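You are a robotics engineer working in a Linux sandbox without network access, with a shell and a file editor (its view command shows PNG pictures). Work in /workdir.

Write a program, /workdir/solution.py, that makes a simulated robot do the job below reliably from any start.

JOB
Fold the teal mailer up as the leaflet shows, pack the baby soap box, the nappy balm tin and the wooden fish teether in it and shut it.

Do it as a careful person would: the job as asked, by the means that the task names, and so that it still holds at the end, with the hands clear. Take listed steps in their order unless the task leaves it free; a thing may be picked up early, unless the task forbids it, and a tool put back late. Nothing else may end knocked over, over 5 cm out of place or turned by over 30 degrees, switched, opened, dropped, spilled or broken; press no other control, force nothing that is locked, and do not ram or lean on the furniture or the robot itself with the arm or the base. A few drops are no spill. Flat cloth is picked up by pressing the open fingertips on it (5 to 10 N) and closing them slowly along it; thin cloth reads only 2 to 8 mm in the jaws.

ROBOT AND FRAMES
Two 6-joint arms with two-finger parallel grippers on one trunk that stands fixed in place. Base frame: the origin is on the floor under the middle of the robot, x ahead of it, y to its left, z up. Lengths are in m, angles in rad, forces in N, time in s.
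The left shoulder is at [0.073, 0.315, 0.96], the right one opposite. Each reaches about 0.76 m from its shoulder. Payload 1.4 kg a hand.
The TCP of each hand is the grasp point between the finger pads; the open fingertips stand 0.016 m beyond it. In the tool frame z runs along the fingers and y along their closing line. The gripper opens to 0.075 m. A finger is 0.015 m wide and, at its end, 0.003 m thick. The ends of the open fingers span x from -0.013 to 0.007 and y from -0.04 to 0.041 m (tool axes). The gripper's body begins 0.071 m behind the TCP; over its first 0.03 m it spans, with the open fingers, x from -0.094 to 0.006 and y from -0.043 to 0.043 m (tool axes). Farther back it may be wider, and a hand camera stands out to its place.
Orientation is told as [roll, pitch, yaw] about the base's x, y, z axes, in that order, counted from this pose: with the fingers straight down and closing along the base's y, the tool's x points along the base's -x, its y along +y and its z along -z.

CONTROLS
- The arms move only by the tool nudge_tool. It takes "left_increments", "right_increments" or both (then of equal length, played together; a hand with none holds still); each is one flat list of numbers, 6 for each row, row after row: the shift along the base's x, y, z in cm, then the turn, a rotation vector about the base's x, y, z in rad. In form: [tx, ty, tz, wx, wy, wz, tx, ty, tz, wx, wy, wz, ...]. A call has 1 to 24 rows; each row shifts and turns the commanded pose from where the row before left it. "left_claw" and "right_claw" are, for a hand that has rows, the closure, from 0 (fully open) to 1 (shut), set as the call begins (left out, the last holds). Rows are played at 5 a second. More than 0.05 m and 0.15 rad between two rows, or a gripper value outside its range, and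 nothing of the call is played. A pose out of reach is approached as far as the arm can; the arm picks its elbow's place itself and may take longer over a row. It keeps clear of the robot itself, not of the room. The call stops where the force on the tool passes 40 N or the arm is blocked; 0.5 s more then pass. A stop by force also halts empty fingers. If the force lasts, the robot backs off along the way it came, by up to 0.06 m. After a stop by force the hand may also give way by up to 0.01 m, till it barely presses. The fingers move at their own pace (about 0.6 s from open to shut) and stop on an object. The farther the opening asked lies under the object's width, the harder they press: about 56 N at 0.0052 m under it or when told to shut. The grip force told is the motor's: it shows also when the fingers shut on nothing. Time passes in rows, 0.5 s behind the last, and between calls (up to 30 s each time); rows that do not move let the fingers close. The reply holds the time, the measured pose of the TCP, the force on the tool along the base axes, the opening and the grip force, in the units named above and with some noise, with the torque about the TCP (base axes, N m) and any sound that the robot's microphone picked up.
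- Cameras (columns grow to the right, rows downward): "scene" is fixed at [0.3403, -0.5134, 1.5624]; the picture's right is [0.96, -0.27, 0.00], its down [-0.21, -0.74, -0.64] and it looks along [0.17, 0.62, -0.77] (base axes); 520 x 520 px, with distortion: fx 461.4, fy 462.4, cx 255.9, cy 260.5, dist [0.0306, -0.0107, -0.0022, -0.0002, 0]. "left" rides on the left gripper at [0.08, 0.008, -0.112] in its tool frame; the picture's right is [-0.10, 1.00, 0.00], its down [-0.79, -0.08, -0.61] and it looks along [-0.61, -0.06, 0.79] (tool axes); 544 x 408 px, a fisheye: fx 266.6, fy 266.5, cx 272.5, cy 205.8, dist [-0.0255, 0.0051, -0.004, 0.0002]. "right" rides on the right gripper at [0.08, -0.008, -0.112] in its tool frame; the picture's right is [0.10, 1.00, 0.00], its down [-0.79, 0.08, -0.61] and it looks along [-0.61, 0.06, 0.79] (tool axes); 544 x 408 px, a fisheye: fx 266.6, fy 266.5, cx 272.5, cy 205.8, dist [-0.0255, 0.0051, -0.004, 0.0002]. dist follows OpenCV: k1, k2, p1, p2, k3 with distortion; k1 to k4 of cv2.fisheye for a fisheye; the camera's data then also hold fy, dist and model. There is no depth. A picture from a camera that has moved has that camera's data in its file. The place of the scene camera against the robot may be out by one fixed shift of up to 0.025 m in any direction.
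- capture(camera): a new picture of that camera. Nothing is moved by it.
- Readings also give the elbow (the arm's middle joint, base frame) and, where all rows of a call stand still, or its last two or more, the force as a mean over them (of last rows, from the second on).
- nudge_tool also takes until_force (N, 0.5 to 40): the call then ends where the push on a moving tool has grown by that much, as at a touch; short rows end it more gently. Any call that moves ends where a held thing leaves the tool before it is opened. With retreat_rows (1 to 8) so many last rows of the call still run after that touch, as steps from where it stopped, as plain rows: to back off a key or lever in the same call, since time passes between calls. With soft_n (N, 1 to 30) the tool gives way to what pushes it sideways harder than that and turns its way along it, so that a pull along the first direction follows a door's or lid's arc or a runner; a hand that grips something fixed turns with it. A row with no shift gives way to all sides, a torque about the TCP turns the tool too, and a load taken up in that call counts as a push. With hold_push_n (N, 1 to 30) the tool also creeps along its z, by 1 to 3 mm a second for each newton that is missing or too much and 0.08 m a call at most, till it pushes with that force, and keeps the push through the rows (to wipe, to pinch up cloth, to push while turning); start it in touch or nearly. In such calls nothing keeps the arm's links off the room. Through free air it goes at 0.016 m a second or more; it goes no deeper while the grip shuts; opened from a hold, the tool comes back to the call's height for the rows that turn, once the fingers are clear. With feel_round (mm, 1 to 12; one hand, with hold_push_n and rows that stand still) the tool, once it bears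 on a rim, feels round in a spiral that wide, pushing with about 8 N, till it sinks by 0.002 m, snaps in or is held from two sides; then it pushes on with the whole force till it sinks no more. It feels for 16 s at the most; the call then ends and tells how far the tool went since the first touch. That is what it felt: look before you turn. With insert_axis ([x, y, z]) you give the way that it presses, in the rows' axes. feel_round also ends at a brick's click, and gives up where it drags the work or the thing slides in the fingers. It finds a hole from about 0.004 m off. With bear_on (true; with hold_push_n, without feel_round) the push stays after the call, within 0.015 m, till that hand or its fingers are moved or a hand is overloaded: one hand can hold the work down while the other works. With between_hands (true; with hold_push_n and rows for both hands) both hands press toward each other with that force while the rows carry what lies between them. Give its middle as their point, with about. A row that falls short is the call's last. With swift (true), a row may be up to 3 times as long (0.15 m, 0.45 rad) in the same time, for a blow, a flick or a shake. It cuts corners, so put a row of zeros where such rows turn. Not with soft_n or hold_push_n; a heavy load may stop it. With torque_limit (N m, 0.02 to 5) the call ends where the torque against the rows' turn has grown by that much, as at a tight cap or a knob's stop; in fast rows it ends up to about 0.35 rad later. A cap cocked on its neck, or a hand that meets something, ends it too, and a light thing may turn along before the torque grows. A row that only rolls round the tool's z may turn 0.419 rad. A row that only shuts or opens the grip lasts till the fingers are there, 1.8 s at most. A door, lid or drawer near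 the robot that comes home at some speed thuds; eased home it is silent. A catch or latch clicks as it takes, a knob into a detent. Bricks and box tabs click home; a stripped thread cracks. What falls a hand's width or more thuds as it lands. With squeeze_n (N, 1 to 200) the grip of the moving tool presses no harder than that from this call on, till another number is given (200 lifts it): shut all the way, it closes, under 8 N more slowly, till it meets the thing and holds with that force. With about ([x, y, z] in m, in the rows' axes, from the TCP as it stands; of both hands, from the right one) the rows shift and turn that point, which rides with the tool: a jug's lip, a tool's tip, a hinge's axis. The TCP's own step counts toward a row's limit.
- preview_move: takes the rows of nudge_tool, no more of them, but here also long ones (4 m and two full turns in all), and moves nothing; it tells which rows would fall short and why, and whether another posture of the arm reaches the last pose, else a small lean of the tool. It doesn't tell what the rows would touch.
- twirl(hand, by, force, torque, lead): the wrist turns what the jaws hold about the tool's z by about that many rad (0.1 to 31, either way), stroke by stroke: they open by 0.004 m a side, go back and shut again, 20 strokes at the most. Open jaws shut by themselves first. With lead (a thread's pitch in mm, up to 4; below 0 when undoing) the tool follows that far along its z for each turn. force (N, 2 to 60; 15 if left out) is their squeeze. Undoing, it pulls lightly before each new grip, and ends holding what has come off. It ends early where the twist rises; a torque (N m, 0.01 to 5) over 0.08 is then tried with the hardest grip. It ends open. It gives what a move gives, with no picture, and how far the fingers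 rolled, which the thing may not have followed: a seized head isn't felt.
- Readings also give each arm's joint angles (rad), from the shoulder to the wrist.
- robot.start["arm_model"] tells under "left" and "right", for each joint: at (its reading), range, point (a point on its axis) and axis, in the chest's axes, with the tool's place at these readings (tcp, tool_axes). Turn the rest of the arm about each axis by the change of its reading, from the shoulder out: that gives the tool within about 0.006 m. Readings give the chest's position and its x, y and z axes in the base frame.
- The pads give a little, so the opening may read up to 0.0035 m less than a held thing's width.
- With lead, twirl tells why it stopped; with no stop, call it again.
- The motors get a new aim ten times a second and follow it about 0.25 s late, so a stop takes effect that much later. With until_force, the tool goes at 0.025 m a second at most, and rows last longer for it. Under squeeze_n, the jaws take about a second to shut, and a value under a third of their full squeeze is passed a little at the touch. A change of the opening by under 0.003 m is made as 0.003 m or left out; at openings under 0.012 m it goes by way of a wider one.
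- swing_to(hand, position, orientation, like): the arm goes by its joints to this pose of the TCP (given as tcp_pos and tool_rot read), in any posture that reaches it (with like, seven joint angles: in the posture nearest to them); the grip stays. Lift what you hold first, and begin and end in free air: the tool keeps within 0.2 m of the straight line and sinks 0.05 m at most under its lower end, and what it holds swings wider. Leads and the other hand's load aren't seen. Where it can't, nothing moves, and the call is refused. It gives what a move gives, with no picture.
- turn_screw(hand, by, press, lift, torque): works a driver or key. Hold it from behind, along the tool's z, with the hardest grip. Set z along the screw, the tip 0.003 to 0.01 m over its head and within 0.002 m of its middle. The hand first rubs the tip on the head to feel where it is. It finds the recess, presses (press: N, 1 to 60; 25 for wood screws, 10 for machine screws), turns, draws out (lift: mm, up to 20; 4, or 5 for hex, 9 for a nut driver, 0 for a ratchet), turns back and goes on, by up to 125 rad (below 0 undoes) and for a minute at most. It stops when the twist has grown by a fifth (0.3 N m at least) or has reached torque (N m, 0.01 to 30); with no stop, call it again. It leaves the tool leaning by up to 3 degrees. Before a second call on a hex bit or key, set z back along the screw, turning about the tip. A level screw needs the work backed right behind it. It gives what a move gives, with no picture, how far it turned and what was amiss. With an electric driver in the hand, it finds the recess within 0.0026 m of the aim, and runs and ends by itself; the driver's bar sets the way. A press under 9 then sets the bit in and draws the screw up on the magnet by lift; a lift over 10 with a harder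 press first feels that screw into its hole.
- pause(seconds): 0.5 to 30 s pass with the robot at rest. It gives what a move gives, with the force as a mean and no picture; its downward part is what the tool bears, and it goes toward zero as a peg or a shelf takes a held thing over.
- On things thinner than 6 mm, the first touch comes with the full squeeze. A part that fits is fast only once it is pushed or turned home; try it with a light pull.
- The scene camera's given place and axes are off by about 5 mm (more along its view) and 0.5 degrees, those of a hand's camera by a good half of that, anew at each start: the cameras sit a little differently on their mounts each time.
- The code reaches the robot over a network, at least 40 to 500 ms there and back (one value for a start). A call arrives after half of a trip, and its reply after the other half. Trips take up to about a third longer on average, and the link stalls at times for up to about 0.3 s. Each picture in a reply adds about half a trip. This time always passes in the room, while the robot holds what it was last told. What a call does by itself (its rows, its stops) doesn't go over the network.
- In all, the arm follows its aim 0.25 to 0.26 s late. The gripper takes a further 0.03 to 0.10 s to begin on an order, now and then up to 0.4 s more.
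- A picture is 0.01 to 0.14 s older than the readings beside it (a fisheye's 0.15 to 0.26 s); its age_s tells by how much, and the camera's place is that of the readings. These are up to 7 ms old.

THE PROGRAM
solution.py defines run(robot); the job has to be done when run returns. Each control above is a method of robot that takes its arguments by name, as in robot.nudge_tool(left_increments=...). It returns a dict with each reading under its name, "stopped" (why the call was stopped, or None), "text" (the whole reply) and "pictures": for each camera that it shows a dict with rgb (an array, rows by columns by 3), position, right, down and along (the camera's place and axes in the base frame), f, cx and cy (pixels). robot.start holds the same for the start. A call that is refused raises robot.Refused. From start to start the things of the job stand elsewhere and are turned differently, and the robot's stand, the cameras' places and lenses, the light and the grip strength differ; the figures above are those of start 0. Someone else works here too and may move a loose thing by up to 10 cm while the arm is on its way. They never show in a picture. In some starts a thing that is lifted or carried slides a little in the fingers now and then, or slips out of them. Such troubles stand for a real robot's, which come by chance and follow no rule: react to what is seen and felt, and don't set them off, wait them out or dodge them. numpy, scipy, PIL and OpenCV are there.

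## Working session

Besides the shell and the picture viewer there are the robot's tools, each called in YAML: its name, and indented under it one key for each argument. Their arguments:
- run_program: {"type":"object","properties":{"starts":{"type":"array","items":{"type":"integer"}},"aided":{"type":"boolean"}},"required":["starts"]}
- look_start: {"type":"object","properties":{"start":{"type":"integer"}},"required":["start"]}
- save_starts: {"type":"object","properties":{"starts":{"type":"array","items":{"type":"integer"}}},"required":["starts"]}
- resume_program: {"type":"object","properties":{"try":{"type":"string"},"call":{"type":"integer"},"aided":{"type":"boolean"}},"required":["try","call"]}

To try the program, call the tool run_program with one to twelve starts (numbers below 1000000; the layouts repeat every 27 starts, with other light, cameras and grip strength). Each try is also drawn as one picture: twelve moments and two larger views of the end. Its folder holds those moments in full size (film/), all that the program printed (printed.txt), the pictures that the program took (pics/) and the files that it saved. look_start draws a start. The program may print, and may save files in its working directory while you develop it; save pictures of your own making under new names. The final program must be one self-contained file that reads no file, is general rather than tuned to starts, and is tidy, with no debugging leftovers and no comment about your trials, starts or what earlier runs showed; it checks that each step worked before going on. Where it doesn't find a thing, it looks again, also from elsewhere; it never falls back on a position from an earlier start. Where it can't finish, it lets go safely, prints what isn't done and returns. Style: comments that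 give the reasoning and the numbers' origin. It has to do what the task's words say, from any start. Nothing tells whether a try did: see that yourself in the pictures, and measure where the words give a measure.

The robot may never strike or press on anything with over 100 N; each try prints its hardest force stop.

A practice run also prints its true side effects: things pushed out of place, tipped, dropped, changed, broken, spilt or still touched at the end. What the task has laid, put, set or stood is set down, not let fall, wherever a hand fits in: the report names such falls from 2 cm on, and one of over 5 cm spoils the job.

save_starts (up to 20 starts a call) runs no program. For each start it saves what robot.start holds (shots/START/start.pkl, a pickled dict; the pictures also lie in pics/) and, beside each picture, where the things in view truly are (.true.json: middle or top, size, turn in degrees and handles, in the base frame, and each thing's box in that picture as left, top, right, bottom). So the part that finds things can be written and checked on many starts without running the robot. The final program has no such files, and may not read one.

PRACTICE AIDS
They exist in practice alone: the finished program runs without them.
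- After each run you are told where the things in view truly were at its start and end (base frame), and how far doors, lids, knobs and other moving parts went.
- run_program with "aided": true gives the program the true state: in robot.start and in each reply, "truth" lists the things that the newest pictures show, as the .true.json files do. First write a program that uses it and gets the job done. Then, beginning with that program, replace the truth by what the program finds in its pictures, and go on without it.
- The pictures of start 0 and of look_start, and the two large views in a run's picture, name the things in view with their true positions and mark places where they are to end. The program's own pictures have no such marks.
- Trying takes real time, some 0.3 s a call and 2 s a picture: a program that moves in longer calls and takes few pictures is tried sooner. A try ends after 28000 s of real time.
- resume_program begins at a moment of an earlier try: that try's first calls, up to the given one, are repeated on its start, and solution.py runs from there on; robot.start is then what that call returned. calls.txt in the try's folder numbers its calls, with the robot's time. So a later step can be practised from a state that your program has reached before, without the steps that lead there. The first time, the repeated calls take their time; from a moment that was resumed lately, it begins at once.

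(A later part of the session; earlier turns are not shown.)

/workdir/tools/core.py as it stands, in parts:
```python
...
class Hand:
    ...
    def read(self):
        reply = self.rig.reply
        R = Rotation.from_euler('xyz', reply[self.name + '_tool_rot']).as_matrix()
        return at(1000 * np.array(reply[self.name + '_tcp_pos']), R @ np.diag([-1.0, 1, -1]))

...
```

```bash
cd /workdir; cat src/p4_hand.py src/dev.py src/x_cal.py build.py
```

```text
# ------------------------------------------------------------------------------------ moving

FREE = np.zeros(3)
ROW = (30, 0.125)  # mm and rad in one row, safely under the robot's limits


class Hand:
    """One hand. Poses are its fingertips', in the mailer's frame, mirrored for the left hand."""

    def __init__(self, rig, name):
        self.rig, self.name, self.side = rig, name, ' ' + name
        self.arm = Arm(rig.robot.start, name)
        self.flip = np.diag([1.0 if name == 'right' else -1.0, 1, 1, 1])
        self.sag = np.zeros(3)  # how far the arm comes to rest from its command
        self.restart()

    def restart(self):
        """Take the measured pose as the command, as the robot does after a stop."""
        self.command, self.aim, self.push = self.read(), self.place(), FREE

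    def read(self):
        reply = self.rig.reply
        R = Rotation.from_euler('xyz', reply[self.name + '_tool_rot']).as_matrix()
        return at(1000 * np.array(reply[self.name + '_tcp_pos']), R @ np.diag([-1.0, 1, -1]))

    def joints(self):
        return self.arm.solve(self.read() @ TIP)[0]

    def load(self):
        reply = self.rig.reply
        return np.array(reply.get(self.name + '_mean force', reply[self.name + '_wrist_force']))

    def place(self):
        """Where the fingertips truly are, in the base frame."""
        q, load = self.joints(), self.load()
        load = load * np.clip(norm(load) / 3 - 1, 0, 1)  # the first 3 N are joint friction
        return self.arm.forward(q + self.arm.misreading(q) + FLEX * (self.arm.levers(q) @ load))[0]

    def axes(self):
        return (self.rig.box @ self.flip)[:3, :3]

    def to_base(self, M):
        return self.rig.box @ self.flip @ M @ np.diag([1, self.flip[0, 0], 1, 1])

    def to_own(self, M):
        return self.flip @ inverse(self.rig.box) @ M @ np.diag([1, self.flip[0, 0], 1, 1])

    def goal(self):
        return self.to_own(self.aim)

    def tip(self):
        return self.to_own(self.place())[:3, 3]

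    def force(self):
        return self.axes().T @ self.load()

    def opening(self):
        return 1000 * self.rig.reply[self.name + '_opening']

    def margin(self, *poses):
        """The least room that these poses leave to the joints' limits and the robot's trunk."""
        room = []
        for M in map(self.to_base, poses):
            corners = apply(M, [(78, 0, -128), (-46, 0, -206), (-92, 0, -96)])
            trunk = np.maximum(corners[:, 0] - 190, corners[:, 2] - 920).min()
            room += [self.arm.solve(M)[1], trunk / 125]
        return min(room)

    def order(self, M, push):
        """The command that brings the fingertips to M (base frame) while they push with `push`."""
        true, margin = self.arm.solve(M)
        if margin < -0.1:
            raise Failed('a pose is out of the reach of the %s arm' % self.name)
        q = true - self.arm.misreading(true - self.arm.misreading(true))
        q += (1 / STIFFNESS + FLEX) * (self.arm.levers(q) @ push)
        return shift(self.arm.forward(q)[0] @ inverse(TIP), *-self.sag)

    def plan(self, keys, step):
        """Commands through the keys, each a pose or a (pose, force), `step` mm apart."""
        rows = []
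        for key in keys:
            M, push = key if isinstance(key, tuple) else (key, FREE)
            M, push, A = self.to_base(M), self.axes() @ push, self.aim
            n = int(np.ceil(max(1, norm((M - A)[:3, 3]) / step, norm(push - self.push) / 5,
                                norm(turn_between(A, M)) / min(0.12, 0.012 * step))))
            rows += [self.order(blend(A, M, t), self.push + t * (push - self.push))
                     for t in np.arange(1, n + 1) / n]
            self.aim, self.push = M, push
        return rows

    def move(self, *keys, step=10, jaws=None, **options):
        self.rig.play({self: self.plan(keys, step)}, {self: jaws}, **options)

    def travel(self, *keys, jaws=None):
        """A quick move through free air, which also shows how far the arm sags."""
        self.move(*keys, step=35, jaws=jaws)
        self.sag = self.sag + 0.3 * ((self.read() - self.command)[:3, 3] - self.sag)

    def arc(self, M):
        """The way to M by even joint turns, which stays within reach, kept from dipping."""
        a, b = self.arm.solve(self.aim)[0], self.arm.solve(self.to_base(M))[0]
        n, floor = int(np.abs(b - a).max() / 0.3) + 1, min(self.goal()[2, 3], M[2, 3])
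        keys = [self.to_own(self.arm.forward(a + (b - a) * i / n)[0]) for i in range(1, n)]
        return [shift(K, 0, 0, max(0, floor - K[2, 3])) for K in keys] + [M]

    def fly(self, M, jaws=None):
        self.travel(*self.arc(M), jaws=jaws)

    def rise(self, z):
        if self.goal()[2, 3] < z:
            self.move(shift(self.goal(), 0, 0, z - self.goal()[2, 3]), step=20)

    def grip(self, jaws, **options):
        self.rig.play({self: [self.command]}, {self: jaws}, **options)

    def touch(self, M, press):
        """Step down until the fingers bear near M, press there, and return the pose of the touch."""
        self.move(shift(M, 0, 0, 5))
        idle = min(2, self.force()[2])
        for z in np.arange(2, -14, -2.5):
            self.move(shift(M, 0, 0, z))
            if self.force()[2] > max(7, idle + 6):  # clear of the joints' friction
                break
        M = at(self.tip(), M[:3, :3])
        self.aim, self.push = self.to_base(M), -self.load()
        self.move((M, (0, 0, -press)))
        return M

    def follow(self, M, push, most=14):
        """Go to M against a crease; return the push that should make up for the lag, and the lag."""
        self.move((M, push), step=8)
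        lag = M[:3, 3] - self.tip()
        levers = self.arm.levers(self.joints()) @ self.axes()
        give = 1000 * levers.T @ (levers * (1 / STIFFNESS + FLEX)[:, None])
        push = push + 0.8 * np.linalg.solve(give + np.eye(3), lag)
        return push * min(1, most / (norm(push) + 1e-9)), norm(lag)

    def parts(self, own_camera):
        """The arm as convex parts in the base frame, for masking it in pictures."""
        M, parts = self.place(), hand_parts(self.opening())
        if own_camera:
            return [apply(M, part) for part in parts]
        parts.append(block((-20, 98), (-22, 22), (-108, -150)))
        cube, joints = block(*[(-42, 42)] * 3), self.arm.forward(self.joints())[1]
        return ([apply(M, part) for part in parts]
                + [np.vstack([a + cube, b + cube]) for a, b in zip(joints[1:], joints[2:])])


class Rig:
    """The robot's two hands and cameras, and what is known of the mailer."""

    def __init__(self, robot):
        self.robot, self.reply = robot, robot.start
        self.box, self.angles = on_table(400, 0, -90), {}
        self.left, self.right = self.hands = Hand(self, 'left'), Hand(self, 'right')
        self.heard = ''

    def call(self, control, **arguments):
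        try:
            self.reply = getattr(self.robot, control)(**arguments)
        except self.robot.Refused as refusal:
            raise Failed('the robot refused a move: %s' % refusal)
        self.heard += ' '.join(re.findall(r'heard: (.*)', self.reply['text']))

    def play(self, paths, jaws, **options):
        """Send the hands' commands as rows of increments, 24 at a time."""
        paths = {hand: list(path) for hand, path in paths.items()}
        while any(paths.values()):
            arguments, sent = {}, {}
            for hand, path in paths.items():
                sent[hand] = rows = [hand.command]
                while path and len(rows) <= 24:
                    A, B = rows[-1], path[0]
                    size = max(norm((B - A)[:3, 3]) / ROW[0], norm(turn_between(A, B)) / ROW[1])
                    rows.append(path.pop(0) if size <= 1 else blend(A, B, 1 / np.ceil(size)))
            for hand, rows in sent.items():
                rows += rows[-1:] * (max(map(len, sent.values())) - len(rows))
                arguments[hand.name + '_increments'] = [
                    float(x) for A, B in zip(rows, rows[1:])
                    for x in np.r_[(B - A)[:3, 3] / 10, turn_between(A, B)]]
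                if jaws.get(hand) is not None:
                    arguments[hand.name + '_claw'] = float(1 - np.clip(jaws[hand], 0, 75) / 75)
            self.call('nudge_tool', **arguments, **options)
            for hand, rows in sent.items():
                hand.command = rows[-1]
            text = self.reply['text']
            if 'held thing left' in text:
                # Card sliding out of the fingers stops both arms; take up the rest of the rows.
                row = int(re.search(r'stopped in row (\d+)', text).group(1))
                for hand in self.hands:
                    paths[hand] = sent.get(hand, [hand.command] * (row + 1))[row:] + paths.get(hand, [])
                    hand.command = hand.read()
            elif self.reply['stopped'] or 'short' in text:
                for hand in self.hands:
                    hand.restart()
                raise Failed('a move was stopped (%s)' % (self.reply['stopped'] or 'it fell short'))

    def view(self, hand):
        """A picture from this hand at rest, its camera placed by the arm's calibration."""
        self.call('pause', seconds=0.5)  # the picture is up to 0.26 s older than the readings
        picture = self.robot.capture(camera=hand.name)['pictures'][hand.name]
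        axes = Rotation.from_matrix(np.c_[picture['right'], picture['down'], picture['along']])
        hand.mount = inverse(hand.read() @ TIP) @ at(1000 * np.array(picture['position']),
                                                     axes.as_matrix())
        errors = hand.arm.errors
        view = View(picture, hand.place() @ hand.mount @ at(errors[:3], from_vector(errors[3:6])))
        for other in self.hands:
            for part in other.parts(other is hand):
                view.hide(part)
        return view


# ---- development only
import pickle, os, sys, traceback, time
np.set_printoptions(suppress=True, precision=2, linewidth=200)
TRUE={'front wall':'front','back wall':'back','lid':'lid','tuck flap':'tuck'}
for _s in ('right','left'):
    for _k,_v in (('front ear','front ear'),('back ear','back ear'),('outer wall','outer'),('wall top','top'),('inner wall','inner'),('lid wing','wing')): TRUE[_s+' '+_k]=_v+' '+_s
def short(n): return ''.join(w[0] for w in n.split()) if ' ' in n else n[:5]
class Spy:
    def __init__(s,robot):
        s.robot=robot; s.start=robot.start; s.Refused=robot.Refused; s.n=0; s.log=[]; s.ang={}; s.seen={}; s.box=None; s.tilt=0; s.items={}; s.last=robot.start; s.note(robot.start)
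    def note(s,r):
        ang={}; piv={}; B=None
        for t in r.get('truth') or []:
            n=t['name'][12:]
            if t['name']=='teal mailer': B=on_table(*(1000*np.array(t['centre'][:2])),t['yaw']); s.tilt=t['tilt']
            elif n in TRUE and t['name'].startswith('teal'): ang[TRUE[n]]=t['now']; piv[TRUE[n]]=1000*np.array(t['pivot'])
            elif 'yaw' in t and 'centre' in t: s.items[t['name'].split()[1]]=np.r_[1000*np.array(t['centre']),t['yaw'],t['tilt']]
        if B is not None and s.tilt<2:
            ks=[k for k in ('front','back','outer left','outer right') if k in piv]
            if len(ks)>2:
                A=np.array([[0,0]]+[PANELS[k][1][:2] for k in ks]); C=np.array([B[:2,3]]+[piv[k][:2] for k in ks]); y=np.degrees(np.angle((((C-C.mean(0))@[1,1j])*((A-A.mean(0))@[1,1j]).conj()).sum()))
                B=on_table(*(C.mean(0)-rz(y)[:2,:2]@A.mean(0)),y)
        if B is not None: s.box=B
        s.ang.update(ang); s.seen=ang
    def __getattr__(s,f):
        def call(**a):
            r=getattr(s.robot,f)(**a); s.n+=1; s.note(r)
            if f=='capture': s.log.append(dict(n=s.n,cam=a['camera'],pic=r['pictures'][a['camera']],r={k:v for k,v in s.last.items() if k not in('pictures','truth')},box=s.box,tilt=s.tilt,ang=dict(s.ang),seen=dict(s.seen),items=dict(s.items),tag=''))
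            elif f!='preview_move':
                s.last=r; extra=[l for l in r['text'].split('\n') if not l.startswith(('time_s','left_','right_','chest','left joints','right joints','stops so far'))]
                if extra: print('   !',s.n,' | '.join(extra)[:200])
            return r
        return call
_view=Rig.view
def _logged(s,hand):
    v=_view(s,hand); s.robot.log[-1].update(pose=v.pose,clear=np.packbits(v.clear),q=hand.joints(),mount=hand.mount,errors=hand.arm.errors.copy(),place=hand.place(),guess=(s.box,dict(s.angles)),tag=[f.name for f in traceback.extract_stack() if f.name not in('_logged','view','look','measure','_measure')][-1]); return v
Rig.view=_logged
def dump(spy):
    for l in spy.log:
        if not isinstance(l['pic']['rgb'],bytes): l['pic']=dict(l['pic'],rgb=cv2.imencode('.png',l['pic']['rgb'])[1].tobytes())
    pickle.dump(dict(start={k:v for k,v in spy.start.items() if k not in('pictures',)},log=spy.log),open('log.pkl','wb'))
POSES=[((60,0,130),(-90,0,0)),((150,-10,60),(-90,10,45)),((110,40,80),(-90,40,20)),((60,-50,70),(0,30,-55)),((90,60,120),(0,50,0)),((30,60,170),(0,25,-10)),((120,130,60),(-90,17,12)),((20,-30,60),(0,15,45)),((-20,0,80),(-90,28,0)),
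 ((220,0,60),(-90,10,45)),((150,60,70),(-90,0,60)),((40,140,70),(-90,30,80)),((40,20,130),(0,25,-40)),((100,100,70),(-20,35,0)),((170,-40,110),(-45,0,0)),((60,40,90),(-135,20,0))]
def run(robot):
    spy=Spy(robot); g=Rig(spy); L,R=g.hands; A=attitude(-90)
    try:
        for h in g.hands:
            h.fly(at((360,-60,230),A),jaws=0); g.view(h)
        for h in g.hands:
            h.fly(at((130,-60,230),A)); v=g.view(h); B,s=find_blank(v); c=apply(B,MIDDLE)
            g.box=on_table(np.clip(c[0]-45,370,420),np.clip(c[1],-60,80),-90)
            for p,a in POSES:
                M=at(p,attitude(*a))
                if h.margin(M)<0: print('skip',p,a); continue
                h.fly(M); g.view(h)
            g.box=on_table(400,0,-90); h.rise(120)
            for k in (('soap','balm') if h is L else ('fish',)):
                it=spy.items[k]; p=h.to_own(at(it[:3]))[:3,3]
                for z,back in ((130,10),(70,28)):
                    az=max(range(0,360,15),key=lambda b:min(.4,h.margin(at((*p[:2],z),attitude(b,back))))-abs(wrap(b+90))/1000); M=at((*p[:2],z),attitude(az,back))
                    if h.margin(M)>0: h.fly(M,jaws=75); g.view(h)
            h.rise(150); h.fly(at((360,-60,230),A),jaws=0)
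    except Failed: traceback.print_exc()
    spy.capture(camera='scene'); dump(spy); print(spy.n)
import sys,glob,os
d=os.path.dirname(os.path.abspath(__file__))
s=''.join(open(f).read() for f in sorted(glob.glob(d+'/src/p*.py'))).rstrip()+'\n'
open(d+'/tools/core.py','w').write(s)
if len(sys.argv)>1 and sys.argv[1]!='core': s+='\n\n'+open(d+'/src/dev.py').read()+'\n'+open(d+'/src/'+sys.argv[1]+'.py').read()
if sys.argv[1:]!=['core']: open(d+'/solution.py','w').write(s)
compile(s,'solution.py','exec'); print(len(s.split('\n')),'lines')
```

```bash
cd /workdir; cat tools/mo.py | head -170; cat tools/steps.py
```

```text
"""motion layer, second version: poses in the box frame in mm, z = 0 on the table"""
from dev import *
HZ=1.4
def Rx(a): return rod((1,0,0),np.radians(a))
def Ry(a): return rod((0,1,0),np.radians(a))
def Rz(a): return rod((0,0,1),np.radians(a))
def att(cam,back=0,side=0): return Rz(cam)@Rx(-side)@Ry(back)@np.diag([1.,-1,-1])
def at(tip,R,off=0):
    """frame at the finger tip; off: shift of that tip from the hand's middle along tool y"""
    return T(R,np.array(tip,float)-R[:,1]*off)
MIR=np.diag([-1.,1,1,1]); FLY=np.diag([1.,-1,1,1])
def mirror(M): return MIR@M@FLY
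def panel(n,ang):
    F=frames({k:np.radians(v) for k,v in ang.items()})[n]; return T(F[:3,:3],F[:3,3]*1000+[0,0,HZ])
TIPT=np.array([.002,0,.0165])
KP=np.array([300,400,350,16,15,11.]); FLEX=np.array([.001,.0011,.0011,.005,.005,.005])
class Hand:
    def __init__(s,job,name,st):
        s.job=job; s.name=name; s.arm=Arm(st,name); s.cal=calib9()[name]; s.bias=np.zeros(3); s.op=1000*job.r[name+'_opening']; s.reset()
    def reset(s):
        s.cmd=pose_of(s.job.r,s.name); s.q=q_of(s.job.r,s.name); s.goal=s.now(); s.f=np.zeros(3)
    def now(s):
        a=s.arm; M=pose_of(s.job.r,s.name); q,_=a.ik(M,q_of(s.job.r,s.name)); A,pts,axs,_=a.fk(q,True); F=s.job.Mb[:3,:3]@s.force()
        load=np.cross(axs,app(A,TIPT)-pts)@F*np.clip(np.linalg.norm(F)/3-1,0,1)
        W=inv(s.job.Mb)@a.fk(q+dq_of(a,s.cal,q)+FLEX*load)
        return T(W[:3,:3],1000*app(W,TIPT))
    def tip(s): return s.now()[:3,3]
    def force(s): return s.job.Mb[:3,:3].T@np.array(s.job.r.get(s.name+'_mean force',s.job.r[s.name+'_wrist_force']))
    def command(s,M,f):
        a=s.arm; W=s.job.Mb@T(M[:3,:3],M[:3,3]/1000); t=W[:3,3].copy(); W[:3,3]-=W[:3,:3]@TIPT
        qt,e=a.solve(W)
        if e<-.1: print('  unreachable',s.name,np.round(M[:3,3]),np.round(qt,2),round(e,3)); raise Abort()
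        s.q=q=qt
        for _ in range(2): q=qt-dq_of(a,s.cal,q)
        A,pts,axs,_=a.fk(q,True); C=a.fk(q+np.cross(axs,t-pts)@(s.job.Mb[:3,:3]@f)*(1/KP+FLEX)); C[:3,3]-=s.bias
        return C
    def rows(s,keys,step):
        out=[]
        for k in keys:
            M,f=k if isinstance(k,tuple) else (k,(0,0,0)); f=np.array(f,float); A=s.goal
            n=int(max(1,np.ceil(np.linalg.norm(M[:3,3]-A[:3,3])/step),np.ceil(np.linalg.norm(lg(M[:3,:3]@A[:3,:3].T))/min(.12,step*.012)),np.ceil(np.linalg.norm(f-s.f)/5)))
            out+=[s.command(interp(A,M,(i+1)/n),s.f+(f-s.f)*(i+1)/n) for i in range(n)]; s.goal=M; s.f=f
        return out
    def move(s,*keys,step=10,op=None,**kw): return s.job.play({s:s.rows(keys,step)},{s:op},**kw)
    def travel(s,*keys,op=None):
        s.move(*keys,step=35,op=op); e=pose_of(s.job.r,s.name)[:3,3]-s.cmd[:3,3]; s.bias+=.3*(e-s.bias)
    def world(s,M): W=s.job.Mb@T(M[:3,:3],M[:3,3]/1000); W[:3,3]-=W[:3,:3]@TIPT; return W
    def reach(s,*Ms):
        out=[]
        for M in Ms:
            W=s.world(M); P=app(W,[[.08,0,-.112],[-.044,0,-.19],[-.09,0,-.08]]); out+=[s.arm.solve(W)[1],8*np.maximum(P[:,0]-.19,P[:,2]-.92).min()]
        return min(out)
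    def fly(s,M,op=None):
        q0=s.arm.solve(s.world(s.goal))[0]; q1=s.arm.solve(s.world(M))[0]; n=int(np.abs(q1-q0).max()/.3)+1; keys=[]; z=min(s.goal[2,3],M[2,3])
        for i in range(1,n):
            W=inv(s.job.Mb)@s.arm.fk(q0+(q1-q0)*i/n); K=T(W[:3,:3],1000*app(W,TIPT)); K[2,3]=max(K[2,3],z); keys.append(K)
        s.travel(*keys,M,op=op)
    def swing(s,M):
        C=s.command(M,np.zeros(3)); C[:3,3]+=s.bias; s.bias*=0
        s.job.call('swing_to',hand=s.name,position=[float(x) for x in C[:3,3]],orientation=[float(x) for x in to_rpy(C[:3,:3])]); s.cmd=C; s.goal=M; s.f=np.zeros(3); s.job.keep()
        print('  swing',np.round(1000*(pose_of(s.job.r,s.name)-C)[:3,3],1))
    def grip(s,op,**kw): return s.job.play({s:[s.cmd]},{s:op},**kw)
    def touch(s,M,n,deep=14):
        """down on to M in small steps, then press with n; returns the contact as measured"""
        s.move(shift(M,0,0,5),step=10); f0=min(2,s.force()[2])
        for d in np.arange(2,-deep,-2.5):
            s.move(shift(M,0,0,d))
            if s.force()[2]>max(7,f0+6): break
        P=T(M[:3,:3],s.tip()); s.goal=P; s.f=-s.force(); s.move((P,(0,0,-n)))
        print('  touch',np.round(P[:3,3],1),np.round(s.tip(),1),np.round(s.force())); return P
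    def give(s):
        A,pts,axs,_=s.arm.fk(s.q,True); Jm=np.cross(axs,app(A,TIPT)-pts)@s.job.Mb[:3,:3]
        return 1000*Jm.T@(Jm*(1/KP+FLEX)[:,None])
    def follow(s,M,f,step=8,gain=.8,top=14):
        s.move((M,f),step=step); e=M[:3,3]-s.tip(); f=f+gain*np.linalg.solve(s.give()+1.0*np.eye(3),e)
        s.e=e; return f*min(1,top/np.linalg.norm(f))
    def preview(s,*Ms):
        q=s.q; A=s.cmd; rows=[]
        for M in Ms:
            B=s.command(M,np.zeros(3)); rows+=list(100*(B[:3,3]-A[:3,3]))+list(lg(B[:3,:3]@A[:3,:3].T)); A=B
        out=np.round(s.q,1); s.q=q
        return out,s.job.robot.preview_move(**{s.name+'_increments':[float(x) for x in rows]})['text']
    def back(s,d,step=12,op=None):
        M=s.goal; s.move(T(M[:3,:3],M[:3,3]-M[:3,2]*d),step=step,op=op)
def shift(M,*d): return T(M[:3,:3],M[:3,3]+d)
class Job:
    def __init__(s,robot,start=9):
        st=pickle.load(open('/workdir/shots/%d/start.pkl'%start,'rb')); s.robot=robot; s.r=robot.start; s.log=[]; s.trace=[]; s.ang={k:0. for k in HINGES}; s.n=0
        s.Mb=None; s.truth(s.r); s.Mb=T(rz(-np.pi/2),(.38,0,.74)) if s.Mb is None else s.Mb; s.L=Hand(s,'left',st); s.R=Hand(s,'right',st)
        if s.r['time_s']>0:
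            me=np.r_[s.r['time_s']/2000,s.r['left_tcp_pos'],s.r['right_tcp_pos']]
            d,f=min((np.linalg.norm(np.array([float(x) for x in f[:-4].split('_')])/[2000,1,1,1,1,1,1]-me),f) for f in os.listdir('/workdir/v/states')); print('state',f,round(d,4),s.r['time_s'])
            if d<.003:
                s.Mb,ang,hs=pickle.load(open('/workdir/v/states/'+f,'rb')); s.ang={**ang,**s.seen}; s.Mnow=getattr(s,'Mnow',s.Mb)
                for h,d in zip((s.L,s.R),hs): h.__dict__.update(d)
            else: print('NO STATE')
    def key(s): return '/workdir/v/states/%.1f_%s.pkl'%(s.r['time_s'],'_'.join('%.4f'%x for x in list(s.r['left_tcp_pos'])+list(s.r['right_tcp_pos'])))
    def keep(s): pickle.dump((s.Mb,s.ang,[{k:getattr(h,k) for k in('cmd','q','goal','f','bias','op')} for h in(s.L,s.R)]),open(s.key(),'wb'))
    def truth(s,r):
        Mb,ang=true_state(r.get('truth')); s.ang.update(ang); s.seen=ang
        if Mb is not None:
            Mb[2,3]=.74; s.Mnow=Mb
            if s.Mb is None: s.Mb=Mb
    def sync(s):
        D=inv(s.Mnow)@s.Mb; D[:3,3]*=1000; s.Mb=s.Mnow
        for h in (s.L,s.R): h.goal=D@h.goal
    def call(s,f,**a):
        s.r=getattr(s.robot,f)(**a); s.n+=1; s.truth(s.r)
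        extra=[l for l in s.r['text'].split('\n') if not l.startswith(('time_s','left_','right_','chest','left joints','right joints','stops so far'))]
        if extra: print('  !',extra)
        return extra
    def play(s,paths,ops={},**kw):
        import re
        W={}
        for h,p in paths.items():
            rows=[]; A=h.cmd
            for B in p:
                m=int(max(1,np.ceil(np.linalg.norm((B-A)[:3,3])/.03),np.ceil(np.linalg.norm(lg(B[:3,:3]@A[:3,:3].T))/.125))); rows+=[interp(A,B,(i+1)/m) for i in range(m)]; A=B
            W[h]=rows
        n=max(len(r) for r in W.values()); k=0
        while k<n:
            a={}; e=min(n,k+24)
            for h,rows in W.items():
                inc=[]
                for i in range(k,e):
                    A=h.cmd; B=h.cmd=rows[min(i,len(rows)-1)]; d=np.r_[100*(B-A)[:3,3],lg(B[:3,:3]@A[:3,:3].T)]
                    inc+=[float(x) for x in d]
                a[h.name+'_increments']=inc
                if ops.get(h) is not None: a[h.name+'_claw']=1-ops[h]/75; h.op=ops[h]
            extra=s.call('nudge_tool',**a,**kw); k0=k; k=e
            if s.r['stopped'] and 'held thing left' in s.r['text']:
                k=k0+int(re.search(r'stopped in row (\d+)',s.r['text']).group(1))-1
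                for h in (s.L,s.R):
                    W.setdefault(h,[h.cmd]*(k+1))
                    h.cmd=pose_of(s.r,h.name); B=W[h][min(k,len(W[h])-1)]
                    if np.linalg.norm((B-h.cmd)[:3,3])>.045 or np.linalg.norm(lg(B[:3,:3]@h.cmd[:3,:3].T))>.14: W[h].insert(k,interp(h.cmd,B,.5))
                n=max(len(r) for r in W.values())
            elif s.r['stopped'] or any('short' in l for l in extra):
                for h in (s.L,s.R): h.reset()
                raise Abort()
        s.keep(); s.trace+=[(h.name,h.cmd,h.f.copy(),{k:v for k,v in s.r.items() if k.startswith(h.name)}) for h in paths]
    def true_tip(s,h):
        s.call('pause',seconds=.5); s.snap(h.name); p=s.log[-1]['pic']; x=h.cal; M=pose_of(s.r,h.name); X=inv(M)@cam_pose(p)@T(rv(x[3:6]),x[:3])
        N=h.now(); W=s.Mb@T(N[:3,:3],N[:3,3]/1000-N[:3,:3]@TIPT); Mb=shift(s.Mnow,0,0,.0014)
        C,r,ok,H,m,P=fit_cam(with_pose(p,W@X),Mb,(14,10,6,4,3,2)); return np.round(1000*app(inv(s.Mb)@C@inv(X),TIPT),1),int(ok.sum())
    def snap(s,c,tag=''):
        r=s.robot.capture(camera=c); s.n+=1; s.truth(r)
        s.log.append(dict(tag=tag,cam=c,pic=r['pictures'][c],r={k:v for k,v in s.r.items() if k not in('pictures','text')},truth=r.get('truth'),ang=dict(s.ang),Mb=s.Mnow))
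    def say(s,tag,h=None,keys=''):
        d=inv(s.Mb)@s.Mnow
        print('#%d'%s.n,tag,*([np.round(h.tip()).astype(int),'F',np.round(h.force()).astype(int)] if h else []),' '.join('%s=%s'%(k,round(s.seen[k]) if k in s.seen else '?') for k in keys.split()),'box',np.round(1000*d[:2,3]).astype(int),round(np.degrees(np.arctan2(d[1,0],d[0,0]))))
def guarded(f):
    def run(robot):
        j=Job(robot)
        try: f(j,j.L,j.R)
        except Abort:
            import traceback; print('ABORT at',[(os.path.basename(x.filename),x.lineno) for x in traceback.extract_tb(sys.exc_info()[2]) if 'solution' in x.filename or 'steps' in x.filename])
            for c in ('scene','left','right'): j.snap(c,'abort')
        print('calls',j.n,{k:round(v) for k,v in j.ang.items() if abs(v)>1})
        pickle.dump(j.log,open('log.pkl','wb')); pickle.dump(j.trace,open('trace.pkl','wb'))
    return run
from mo import *
def park(h):
    M=at((230,-60,170),att(-70,15,10)); h.travel(M if h.name=='right' else mirror(M))
def frame(u,v,az): return T(Rz(az),(u,v,0))
def scoop(j,h,F,length,rise,R,n=10,keys=''):
    """F: frame on the hinge, x towards the free edge, z up; the edge is rubbed upward"""
    def P(a,r,z=0): a=np.radians(a); return T(F[:3,:3]@R,app(F,[r*np.cos(a),0,r*np.sin(a)+z]))
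    def f(a,n): a=np.radians(a); return F[:3,:3]@[-n*np.cos(a),0,-n*np.sin(a)]
    h.travel(P(0,length+9,40),op=0); z=h.touch(P(0,length+9),3)[2,3]
    h.move((P(0,length-2,z),f(0,3)+[0,0,-3]),step=3); j.say('edge',h); r=(inv(F)@h.now())[0,3]
    h.goal=P(0,r,z); h.move((P(0,r,z),f(0,n)+[0,0,-2])); j.say('loaded',h)
    h.move(*[(P(a,r,z),f(a,n)) for a in np.linspace(0,rise,6)[1:]],step=3); j.say('lifted',h,keys)
    h.move(P(rise,r+10,z),step=6); h.move(P(rise,r+14,z+20))
def polar(F,a,r,R,y=0): a=np.radians(a); return T(F[:3,:3]@R,app(F,[r*np.cos(a),y,r*np.sin(a)]))
def tilt(phi): return T(p=(0,54,0))@T(Rx(-phi))@T(p=(0,-54,0))
def PF(F,lean=30,u=45,r=36): return panel('F',dict(F=F))@at((u,-54-r,0),att(0,lean,-90))
def WG(B,lid,w,back,d=20): return panel('wR',dict(B=B,lid=lid,wR=w))@at((92.3+d+12,168,0),att(-90,back,90))@T(p=(0,0,12))
def rebase(j,Mb):
    j.Mnow=Mb; j.sync()
def place(x,y,yaw): return T(rz(np.radians(yaw)),(x,y,.74))
def sd(h,M): return M if h.name=='right' else mirror(M)
def EF(a,F=90,r=36,z=22,off=-4): return at(app(panel('eFR',dict(F=F,eFR=a)),(99.8+r,-54-z,off)),att(-90,np.interp(a,[0,165],[25,-5]),45))
def EB(a,B=90,r=36,z=22,off=-4):
    k=[0,45,90,135,165]; return at(app(panel('eBR',dict(B=B,eBR=a)),(99.8+r,54+z,off)),att(-90,np.interp(a,k,[0,10,25,40,45]),np.interp(a,k,[48,46,40,25,20])))
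def CH(o,t,i,side,op=0,s=38,v=-10,back=15,off=-3):
    """inner finger's tip on the inner wall's outer face, s from its hinge"""
    p=app(panel('iR',dict(oR=o,tR=t,iR=i)),(168.1+s,v,off)); R=att(-90,back,side)
    return T(R,p+R[:,1]*np.sign(R[0,1])*op/2)
def ST(u,z,v=-10,back=20,side=0): return at((u,v,z),att(-90,back,side))
def ears(j,h,B=78):
    S=lambda M: sd(h,M); s=h.name[0].upper(); K='F B eF%s eB%s'%(s,s)
    h.travel(S(shift(EF(-25),20,0,70)),op=0); h.move(S(EF(-25)),step=15)
    h.move(*[S(EF(x)) for x in np.linspace(0,172,9)],step=10); j.snap('scene'); j.say('front',h,K)
    h.move(S(EF(130)),S(EF(100)),S(EF(75)),S(shift(EF(70),20,0,60)),step=15); j.snap('scene'); j.sync()
    h.travel(S(at((180,40,80),att(-90,5,45))),S(shift(EB(-45,B,z=26,r=36),40,15,30))); h.move(S(EB(-45,B,z=26,r=36)),step=15); j.snap(h.name); j.say('at',h,K)
    h.move(*[S(EB(x,B+4)) for x in np.linspace(-25,172,11)],step=10); j.snap('scene'); j.say('back',h,K)
    h.move(S(EB(130,B)),S(EB(100,B)),S(EB(70,B)),step=15); j.snap('scene'); j.say('off',h,K)
def upright(j,h):
    S=lambda M: sd(h,M); A=att(-90,0,60)
    h.move(S(at((135,45,40),A)),S(at((135,85,40),A)),S(at((85,83,45),A)),step=15); h.move(S(at((85,62,46),A)),(S(at((85,58,46),A)),(0,-3,0)),step=6); j.snap('scene'); j.say('push',h,'F B lid')
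    h.move(S(at((85,64,46),A)),step=2); j.snap('scene'); j.say('ease',h,'F B lid'); h.move(S(at((85,74,45),A)),step=2); j.snap('scene'); j.say('ease',h,'F B lid'); h.move(S(at((140,78,55),A)),step=15); j.snap('scene'); j.say('up',h,'F B lid')
def chain(j,h,g):
    S=lambda M: sd(h,M); s=h.name[0].upper(); K='F B eF{0} eB{0} o{0} t{0} i{0}'.format(s); sg=1 if s=='R' else -1
    G=T(g.goal[:3,:3],g.tip()); g.goal=G; Hd=lambda ph: T(p=(-sg*105,0,0))@T(Ry(-sg*ph))@T(p=(sg*105,0,0))@G
    h.travel(S(at((250,-10,70),att(-90,10,45)))); h.move(S(at((242,-10,7),att(-90,10,45))))
    g.move((Hd(4),(0,0,-10)),(Hd(8),(0,0,-10))); j.snap('scene'); j.snap(h.name,'rolled'); j.say('rolled',g,K); print([ (t['centre'],t['tilt']) for t in j.log[-1]['truth'] if t['name']=='teal mailer'])
    h.move(S(at((208,-10,7),att(-90,10,45))),S(at((208,-10,17),att(-90,10,45)))); g.move((Hd(4),(0,0,-10)),(Hd(0),(0,0,-20))); j.snap('scene'); j.say('flat',g,K); j.sync()
    h.move(S(CH(25,0,0,45)),S(CH(40,0,0,40))); j.snap('scene'); j.say('40',h,K)
    h.move(S(CH(55,0,0,30,44)),op=44,step=7)
    h.move(S(CH(75,0,0,25,44)),S(CH(92,0,0,20,44))); j.snap('scene'); j.say('90',h,K)
    def see(tag): j.snap('scene'); j.say(tag,h,K)
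    h.move(S(CH(92,0,0,30,44,8)))
    h.move(S(CH(92,30,0,25,44,8)),S(CH(92,60,3,15,44,8)),S(CH(90,90,8,5,44,8)),S(CH(90,130,10,0,44,8)),step=3); see('t')
    h.move(S(CH(90,115,20,0,44,20)),S(CH(90,100,40,0,44,34)),step=5); see('s34')
    finish(j,h)
def finish(j,h):
    S=lambda M: sd(h,M); s=h.name[0].upper(); K='F B eF{0} eB{0} o{0} t{0} i{0}'.format(s); sg=1 if s=='R' else -1
    def see(tag): j.snap('scene'); j.say(tag,h,K)
    h.move(S(ST(83,22))); h.move(S(ST(91,20)),op=27,step=4); see('27')
    for u,op in ((96,17),(100,10)):
        h.move(S(ST(u,20)),op=op,step=4)
    see('10'); print(j.r[h.name+'_opening']); p=h.tip(); j.snap(h.name,'squeezed')
    h.grip(26); see('open'); h.move(at(p+[0,0,64],att(-90,20,0)),step=20); h.grip(2); see('up')
    P=h.touch(at((p[0]-sg*1,0,64),att(-90,10,0)),12); see('12')
    h.move((P,(0,0,-22))); see('22'); h.move(shift(P,0,0,30)); see('off')
def swap(j,h,g):
    """h takes the front wall from g"""
    g.grip(24); g.back(50); park(g); j.snap('scene'); j.sync()
    G=lambda r: sd(h,PF(88,r=r)); h.travel(G(95),op=30); h.move(G(36)); h.grip(0); print(j.r[h.name+'_opening']); h.touch(G(36),10); j.snap('scene'); j.say('held',h,'F B'); j.sync()
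def front(j,L,R,pv=85,B=80):
    K='B lid wR F'
    R.travel(at((190,-30,190),att(0,25,-20)),op=64); j.snap('scene'); j.sync(); j.say('free',R,K)
    def D(phi): return T(p=(0,pv,0))@T(Rx(-phi))@T(p=(0,-pv,0))
    A=att(180,15,45); A2=att(180,25,20)
    def lidp(phi,off,A,lid=-27): return T(A,(D(phi)@panel('lid',dict(B=B,lid=lid))@[0,190,off,1])[:3])
    L.move(shift(L.goal,0,0,12)); L.travel(at((0,10,90),A),lidp(0,45,A)); L.move(*[lidp(p,3,interp(T(A),T(A2),p/45)[:3,:3]) for p in (0,10,20,30,45)],step=8); j.snap('scene','tip'); j.say('tipped',L,K)
    print([ (t['centre'],t['tilt']) for t in j.log[-1]['truth'] if t['name']=='teal mailer'])
    G=lambda k: D(45)@PF(0,30,45,32+k)
    R.travel(G(60)); j.snap('right','prefork'); R.move(G(0)); j.snap('right','fork'); R.grip(0); print(j.r['right_opening']); j.snap('scene','pinch'); j.say('pinch',R,K)
    if j.r['right_opening']<.001: raise Abort()
    L.back(50); L.travel(at((-200,30,200),att(200,20,20)))
    rebase(j,place(.41,0,-90)); H=lambda phi,F,z=0,r=36: shift(tilt(phi)@PF(F,r=r),0,0,z)
    R.move(H(45,0,25),H(35,25,20),H(22,55,12),H(8,80,8),H(0,90,12)); j.snap('scene','F'); j.say('F',R,K)
    P=R.touch(H(0,90),8); r=P[2,3]-1.4; print('r',r)
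    R.move((H(0,105,r=r),(0,2,-8)),(H(0,118,r=r),(0,4,-8)),step=6); j.say('over',R,K)
    R.move((H(0,90,r=r),(0,0,-10))); j.snap('scene','held'); j.snap('left','held'); j.say('held',R,K+' eBR eBL')
def settle(h,n):
    h.goal=h.now(); h.f=-h.force(); f=n; p=h.tip()
    for k in range(5):
        M=T(h.goal[:3,:3],np.r_[p[:2],h.tip()[2]]); h.move((M,(0,0,-f))); print('  settle',np.round(h.tip()),np.round(h.force()))
        e=n-h.force()[2]
        if abs(e)<3: break
        f=np.clip(f+.6*e,n-8,n+10)
def item(j,name):
    j.snap('scene')
    for l in j.log[::-1]:
        for t in l['truth']:
            if t['name']==name: return 1000*app(inv(j.Mb),t['centre']),t['yaw']-np.degrees(np.arctan2(j.Mb[1,0],j.Mb[0,0]))
    j.snap('left'); j.snap('right'); return item(j,name)
def pack(j,h,name,u,az=-90,lean=28):
    h.travel(shift(h.goal,0,0,max(0,110-h.goal[2,3])))
    for k in range(2):
        p,a=item(j,name); p[2]=5
        b,lean=max([(b,l) for l in (28,0) for b in (range(0,360,15) if 'tin' in name else (a,a+180))],key=lambda x:min(.3+x[1]/1000,h.reach(at(p,att(*x)),at(p+[0,0,100],att(*x)))))
        G=at(p,att(b,lean)); print(name,np.round(p),round(b),h.reach(G)); h.fly(shift(G,0,0,70),op=75); j.snap(h.name,'item')
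    h.move(G,step=15); h.grip(0,squeeze_n=20); print(j.r[h.name+'_opening']); w=1000*j.r[h.name+'_opening']
    h.travel(shift(G,0,0,100))
    if lean<18:
        p=np.array([-230 if h.name=='left' else 230,-10,5]); G=at(p,att(az,lean)); h.fly(shift(G,0,0,80)); h.move(G,step=15); h.grip(w+14); lean=28; G=at(p,att(az,lean)); h.move(G); h.grip(0); h.travel(shift(G,0,0,100))
    D=at((u,3,10),att(az,lean)); h.fly(sd(h,at((240,-40,110),att(az,lean)))); h.travel(shift(D,0,-30,100)); j.snap(h.name,'over'); j.sync(); h.move(shift(D,0,0,70)); h.move(D,step=15); j.say('down',h); h.grip(w+12,squeeze_n=200); h.move(shift(D,0,0,60),shift(D,0,-30,100),step=20); j.snap(h.name,'placed'); print(item(j,name))
def LF(lid): return panel('lid',dict(B=89,lid=lid))@T(p=(0,111.9,0))
def LP(lid,u,s,n,back=60,skew=0): return LF(lid)@at((u,s,n),Ry(-skew)@att(0,back,90))
def WS(w,op,lid=8,d=38,s=58,back=62,skew=0):
    a=np.radians(w); M=LP(lid,92.3+d*np.cos(a)+3*np.sin(a),s,d*np.sin(a)-3*np.cos(a),back,skew); y=M[:3,1]*np.sign(M[:3,1]@LF(lid)[:3,2])
    return shift(M,*(-y*op/2))
def TK(t,lid=8,u=20,a=40):
    return at(app(panel('tuck',dict(B=89,lid=lid,tuck=t)),(u,216.6+a,-3)),att(-90,np.interp(t,[0,60,130],[15,20,45]),15))
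def wallhold(j,h,n=14):
    M=sd(h,at((100,-22,61),att(-90,10,35))); h.fly(shift(M,0,0,40),op=0); h.touch(M,n)
def wing(j,h,pinch):
    S=lambda M: sd(h,M); K='lid wL wR tuck'
    h.fly(S(WS(-14,50,d=80)),op=50); h.move(S(WS(-28,50,d=40))); j.snap(h.name,'wing0'); j.say('behind',h,K)
    h.move(*[S(WS(w,50)) for w in (0,25,50,75,100)]); j.snap('scene'); j.say('w100',h,K)
    h.move(S(WS(125,50)),S(WS(145,50))); j.snap('scene'); j.say('w145',h,K)
    h.move(S(LP(8,66,54,6,62)),op=16,step=5); j.snap('scene'); j.say('op16',h,K)
    if pinch: h.move(S(LP(8,76,52,2,62))); h.grip(0); print(j.r[h.name+'_opening']); j.snap('scene'); j.say('pinch',h,K)
def unwing(j,h):
    S=lambda M: sd(h,M); h.move(S(LP(8,84,56,14,62)),op=44); h.move(S(LP(8,125,70,20,62)),S(LP(8,170,100,30,62))); j.snap('scene'); j.say('free',h,'lid wL wR tuck')
def AP(lid,op,back=25,side=0,u=25,s=78):
    """rear finger's tip on the lid's back, s from its hinge"""
    R=att(0,back,side); y=R[:,1]*np.sign(R[1,1]); return T(R,app(LF(lid),(u,s,-3))-y*op/2)
def TQ(lid,t,a=42,u=25):
    """finger tip on the tuck's back"""
    return at(app(panel('tuck',dict(B=89,lid=lid,tuck=t)),(u,216.6+a,-3)),att(0,25,np.interp(lid+t,[0,60,130,185],[-3,-8,-25,-35])))
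def lead(j,h,path,normal,f,tag,K,tol=5,top=10):
    """closed loop along path; the force is kept in the panel's axes"""
    for M,N in zip(path,normal):
        for _ in range(3):
            f=N.T@h.follow(M,N@f,top=top)
            if np.linalg.norm(h.e)<tol: break
        j.snap('scene'); j.say('%s e=%s f=%s'%(tag,np.round(h.e),np.round(f,1)),h,K)
    return f
def TN(lid,t): return panel('tuck',dict(B=89,lid=lid,tuck=t))[:3,:3]
def TP(lid,t,u=15,a=12,back=25): return panel('tuck',dict(B=89,lid=lid,tuck=t))@at((u,216.6+a,0),att(0,back,90))
def toppinch(j,h,K='lid wL wR tuck'):
    S=lambda M: sd(h,M); j.snap('scene'); j.sync(); lid=j.ang['lid']; t=j.ang['tuck']; tt=max(t,10-lid)
    mid=app(panel('tuck',dict(B=89,lid=lid,tuck=t)),(25,216.6+30,0)); G=TP(lid,tt,25,12,30); G=shift(G,0,mid[1]-app(TP(lid,tt,25,30,30),(0,0,0))[1],0)
    h.fly(S(G@T(p=(0,0,-65))),op=64); h.move(S(G),step=15); j.snap(h.name,'fork'); j.say('fork',h,K)
    h.move(S(TP(lid,tt,25,12,30)),op=20); h.grip(0); print(j.r[h.name+'_opening']); j.snap('scene'); j.say('pinch',h,K)
    f=h.follow(S(TP(8,0,25,12,30)),np.zeros(3)); f=h.follow(h.goal,f); j.snap('scene'); j.say('up',h,K); return f
def letgo(j,h):
    h.grip(30); h.back(70)
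def CL(lid,t,a,b,u=25):
    """both tips astride the corner: a down the tuck, b down the lid"""
    p=app(LF(lid),(u,104.7-b,-2)); q=app(panel('tuck',dict(B=89,lid=lid,tuck=t)),(u,216.6+a,-2)); d=p-q
    return at((p+q)/2,att(0,25,-np.degrees(np.arctan2(d[2],d[1])))),np.linalg.norm(d)
def LQ(lid,s=92,u=25): return at(app(LF(lid),(u,s,-3)),att(0,25,np.interp(lid,[0,40,80],[8,8,0])))
```

```bash
cd /workdir; python3 - <<'E'
import re
s=open('v/close_ok.py').read()
i=s.rfind('def swap'); 
print(len(s)); print(s[-7000:])
E
```

```text
1087
import sys; sys.path.insert(0,'/workdir/tools')
from steps import *
@guarded
def run(j,L,R):
    j.snap('scene'); j.sync(); K='lid wL wR tuck'
    def see(tag,h=R): j.snap('scene'); j.say(tag,h,K)
    lid=j.ang['lid']
    M,op=CL(lid,67,42,30); print(op); R.move(shift(M,0,0,45),op=75); R.move(shift(M,0,-4,0)); see('on'); f=np.zeros(3)
    for l,t,a,b in ((42,75,40,30),(42,90,38,30),(43,108,37,30),(45,125,36,30),(52,125,36,30),(59,123,35,30),(66,118,32,30)):
        M,op=CL(l,t,a,b); R.move((M,f),op=op,step=6)
        for _ in range(3):
            f=R.follow(M,f,top=5)
            if np.linalg.norm(R.e)<4: break
        see('%d %d op%d e=%s f=%s'%(l,t,op,np.round(R.e),np.round(f,1)))
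    j.snap('right'); j.snap('left')
    R.move(AP(69,50,side=-15,s=75),op=50,step=6); see('open'); R.move(AP(72,70,side=0,s=75),op=70,step=6); see('open')
    for l in (80,90): R.move(AP(l,70,s=78),step=6); see('down')
    R.move((R.goal,(0,0,-10))); see('press'); R.move(shift(R.goal,0,0,60)); see('off'); L.move(shift(L.goal,-10,0,60)); j.call('pause',seconds=5); see('end'); j.snap('right')
```

```bash
cd /workdir; for r in 033 036 056 057 068 072 080 083; do echo "=== $r"; cat runs/${r}_start9/solution.py | tail -n +3 | cut -c1-420; done
```

```text
=== 033
@guarded
def run(j,L,R):
    F=frame(92.3,172,0); A=att(-90,17,45)
    R.travel(polar(F,30,70,A)); P=R.touch(polar(F,0,57,A),2); F[2,3]=P[2,3]
    R.move((polar(F,0,44,A),(0,0,-1)),step=4); j.say('under',R,'wR')
    R.move(*[polar(F,a,r,A) for a,r in ((15,41),(30,39),(50,37),(75,36),(98,36))],step=5); j.say('top',R,'wR')
    R.move(*[polar(F,a,r,A) for a,r in ((70,36),(40,38),(35,70))],step=8); j.snap('right','wing'); j.say('wing',R,'wR')
    L.move(shift(L.goal,0,0,30)); H=at((-62,-28,4),att(212,35)); L.travel(shift(H,0,0,30)); L.touch(H,22); j.snap('scene','hold'); j.sync(); j.snap('left','hold')
    w=j.ang['wR']
    def G(B,lid,w,back,d=22): return panel('wR',dict(B=B,lid=lid,wR=w))@at((92.3+d,168,0),att(-90,back,90))
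    R.travel(G(0,0,w,17,65),op=20); j.snap('right','fork'); R.move(G(0,0,w,17),step=6); j.say('fork',R,'wR'); R.grip(7); j.snap('right','forked')
    for k in ((15,0,w,14),(30,0,42,7),(50,0,38,-7),(70,0,32,-20),(90,0,25,-30)):
        R.move(G(*k),step=8); j.say('up%d'%k[0],R,'B lid wR')
    j.snap('right','up'); j.snap('scene','up'); R.grip(0); print(j.r['right_opening'],j.r['right_finger_force'])
    for k in ((110,-15,10,-30),(135,-40,0,-30),(150,-55,-5,-30),(160,-65,-10,-30)):
        R.move(G(*k),step=6); j.say('over%d'%k[0],R,'B lid wR')
    j.snap('right','over'); j.snap('scene','over'); j.snap('left','over')
    R.move(G(135,-50,-5,-30),G(110,-38,0,-30),step=8); R.grip(30); j.say('open',R,'B lid wR'); R.move(G(100,-35,0,-20,75)); j.snap('scene','end'); j.snap('right','end'); j.say('end',R,'B lid wR wL tuck'); R.grip(0)
=== 036
@guarded
def run(j,L,R):
    w=j.ang['wR']
    L.move(shift(L.goal,0,0,25)); H=at((-30,-40,4),att(180,15,45)); L.travel(shift(H,0,0,25)); L.touch(H,22); j.snap('scene'); j.sync()
    def G(B,lid,w,back,d=20): return panel('wR',dict(B=B,lid=lid,wR=w))@at((92.3+d+12,168,0),att(-90,back,90))@T(p=(0,0,12))
    R.move(G(0,0,w,17)); R.grip(0); j.say('pinch',R,'wR'); print(j.r['right_opening'],j.r['right_finger_force']); f=np.zeros(3)
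    for k in ((18,-3,44,17),(38,-12,40,14),(58,-24,34,5),(80,-35,26,-8),(100,-42,18,-20),(120,-47,8,-28),(140,-52,0,-32),(158,-58,-10,-32),(158,-58,-20,-32)):
        f=R.follow(G(*k),f); j.snap('scene','up'); j.say('up%d'%k[0],R,'B lid wR'); print('   e',np.round(R.e),'f',np.round(f))
    j.snap('right','over'); j.snap('left','over')
    R.move((G(130,-45,-10,-30),f/2),G(100,-32,0,-25),G(84,-25,0,-20),step=10); R.grip(25); j.snap('scene','open'); j.say('open',R,'B lid wR'); R.back(55); R.grip(0); j.snap('right','set');j.say('set',R,'B lid wR')
=== 056
@guarded
def run(j,L,R):
    w=j.ang['wR']; K='B lid wR eBR'
    L.move(shift(L.goal,0,0,25)); H=at((-20,-38,4),att(180,15,45)); L.travel(shift(H,0,0,25)); L.touch(H,22); j.snap('scene'); j.sync()
    R.move(WG(0,0,w,17)); R.grip(0); f=np.zeros(3); du=0
    for k in ((18,-3,44,17),(38,-12,40,14),(58,-24,34,5),(80,-35,26,-8),(100,-42,16,-18),(120,-47,6,-24),(140,-52,-4,-28),(155,-58,-12,-28),(168,-66,-16,-28),(176,-72,-16,-28),(176,-72,-16,-28)):
        f=R.follow(shift(WG(*k),du,0,0),f,top=24); f[0]=0; du+=.25*R.force()[0]*(abs(R.force()[0])>3); j.snap('scene','up'); j.say('up%d'%k[0],R,K); print('   e',np.round(R.e),'f',np.round(f),round(du))
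    j.snap('right','over'); j.snap('left','over')
    R.move((shift(WG(150,-58,-10,-26),du,0,0),f/3),shift(WG(120,-44,5,-22),du,0,0),WG(100,-36,25,-14),WG(90,-33,45,-5),step=10)
    R.grip(25); R.back(45); j.snap('scene'); j.snap('right'); j.say('free',R,K)
=== 057
@guarded
def run(j,L,R):
    front(j,L,R); j.sync(); ears(j,L,80); upright(j,L); j.sync(); chain(j,L,R)
    L.grip(36); j.snap('scene'); j.snap('left','open'); j.say('open',L,'F B oL tL iL')
=== 068
@guarded
def run(j,L,R):
    j.snap('scene'); j.sync()
    finish(j,R); park(R); L.grip(24); L.back(50); j.snap('scene'); j.sync()
    pack(j,L,'baby soap box',-42,-90); park(L); j.snap('scene'); j.sync()
    pack(j,R,'wooden fish teether',42,-90)
    S=at((0,3,9),att(-90,-25)); R.move(shift(S,0,0,80),op=0,step=20); R.move(S,step=15); R.grip(64); R.grip(50); R.move(shift(S,0,0,90),step=20); j.snap('right','spread'); park(R); j.snap('scene'); j.sync()
    pack(j,L,'nappy balm tin',0,-90); park(L); j.snap('scene'); j.say('end',None,'F B lid wL wR tuck')
=== 072
@guarded
def run(j,L,R):
    j.snap('scene'); j.sync()
    pack(j,R,'wooden fish teether',42)
    S=at((0,3,9),att(-90,28)); R.move(shift(S,0,-20,80),op=0,step=20); R.move(S,step=15); R.grip(64); R.grip(50); R.move(shift(S,0,-20,90),step=20); j.snap('right','spread'); park(R); j.snap('scene'); j.sync()
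    pack(j,L,'nappy balm tin',0); park(L); j.snap('scene'); j.say('end',None,'F B lid wL wR tuck')
=== 080
@guarded
def run(j,L,R):
    j.snap('scene'); j.sync(); K='lid wL wR tuck'
    def see(tag,h=R): j.snap('scene'); j.say(tag,h,K)
    wallhold(j,R); toppinch(j,L); R.move(shift(R.goal,20,0,30)); see('free'); j.sync()
    wing(j,R,False); unwing(j,R); letgo(j,L); L.travel(at((-200,-20,190),att(180,50,0)))
    toppinch(j,R); j.sync(); wing(j,L,False); unwing(j,L); j.sync(); wallhold(j,L)
    for lid,t in ((-10,30),(-30,70),(-42,105),(-52,132)): R.move(TP(lid,t,25,12,30)); see('crank')
    R.move(TP(-30,100,25,12,30),TP(0,70,25,12,30)); see('back'); letgo(j,R); see('free')
=== 083
@guarded
def run(j,L,R):
    j.snap('scene'); j.sync(); K='lid wL wR tuck'
    def see(tag,h=R): j.snap('scene'); j.say(tag,h,K)
    lid,t=j.ang['lid'],j.ang['tuck']
    R.travel(shift(R.goal,0,0,25),op=0); R.fly(shift(LQ(lid-9),0,0,35)); R.move(LQ(lid-9)); see('on')
    P=(5,20,35,50,65,80)
    lead(j,R,[LQ(l) for l in P],[LF(l)[:3,:3] for l in P],np.array([0,0,2.]),'c',K,top=8); j.snap('right')
    R.move(LQ(60),LQ(40),LQ(20),shift(LQ(20),0,0,40)); see('off'); j.sync(); lid=j.ang['lid']
    R.move(shift(AP(lid,75,side=-3),0,5,45),op=75); R.move(AP(lid,75,side=-3,s=84)); see('on')
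    P=(40,50); f=lead(j,R,[AP(l,75,s=84) for l in P],[LF(l)[:3,:3] for l in P],np.array([0,0,1.5]),'c',K,top=8); f=LF(50)[:3,:3]@f
    for l,t,a,b in ((50,75,42,22),(50,90,38,24),(51,105,35,26),(53,120,33,28),(58,120,33,28),(63,119,32,28),(67,118,30,28)):
        M,op=CL(l,t,a,b); R.move((M,f),op=op,step=6); see('%d %d op%d'%(l,t,op)); print(np.round(M[:3,3]))
    j.snap('right'); j.snap('left')
```

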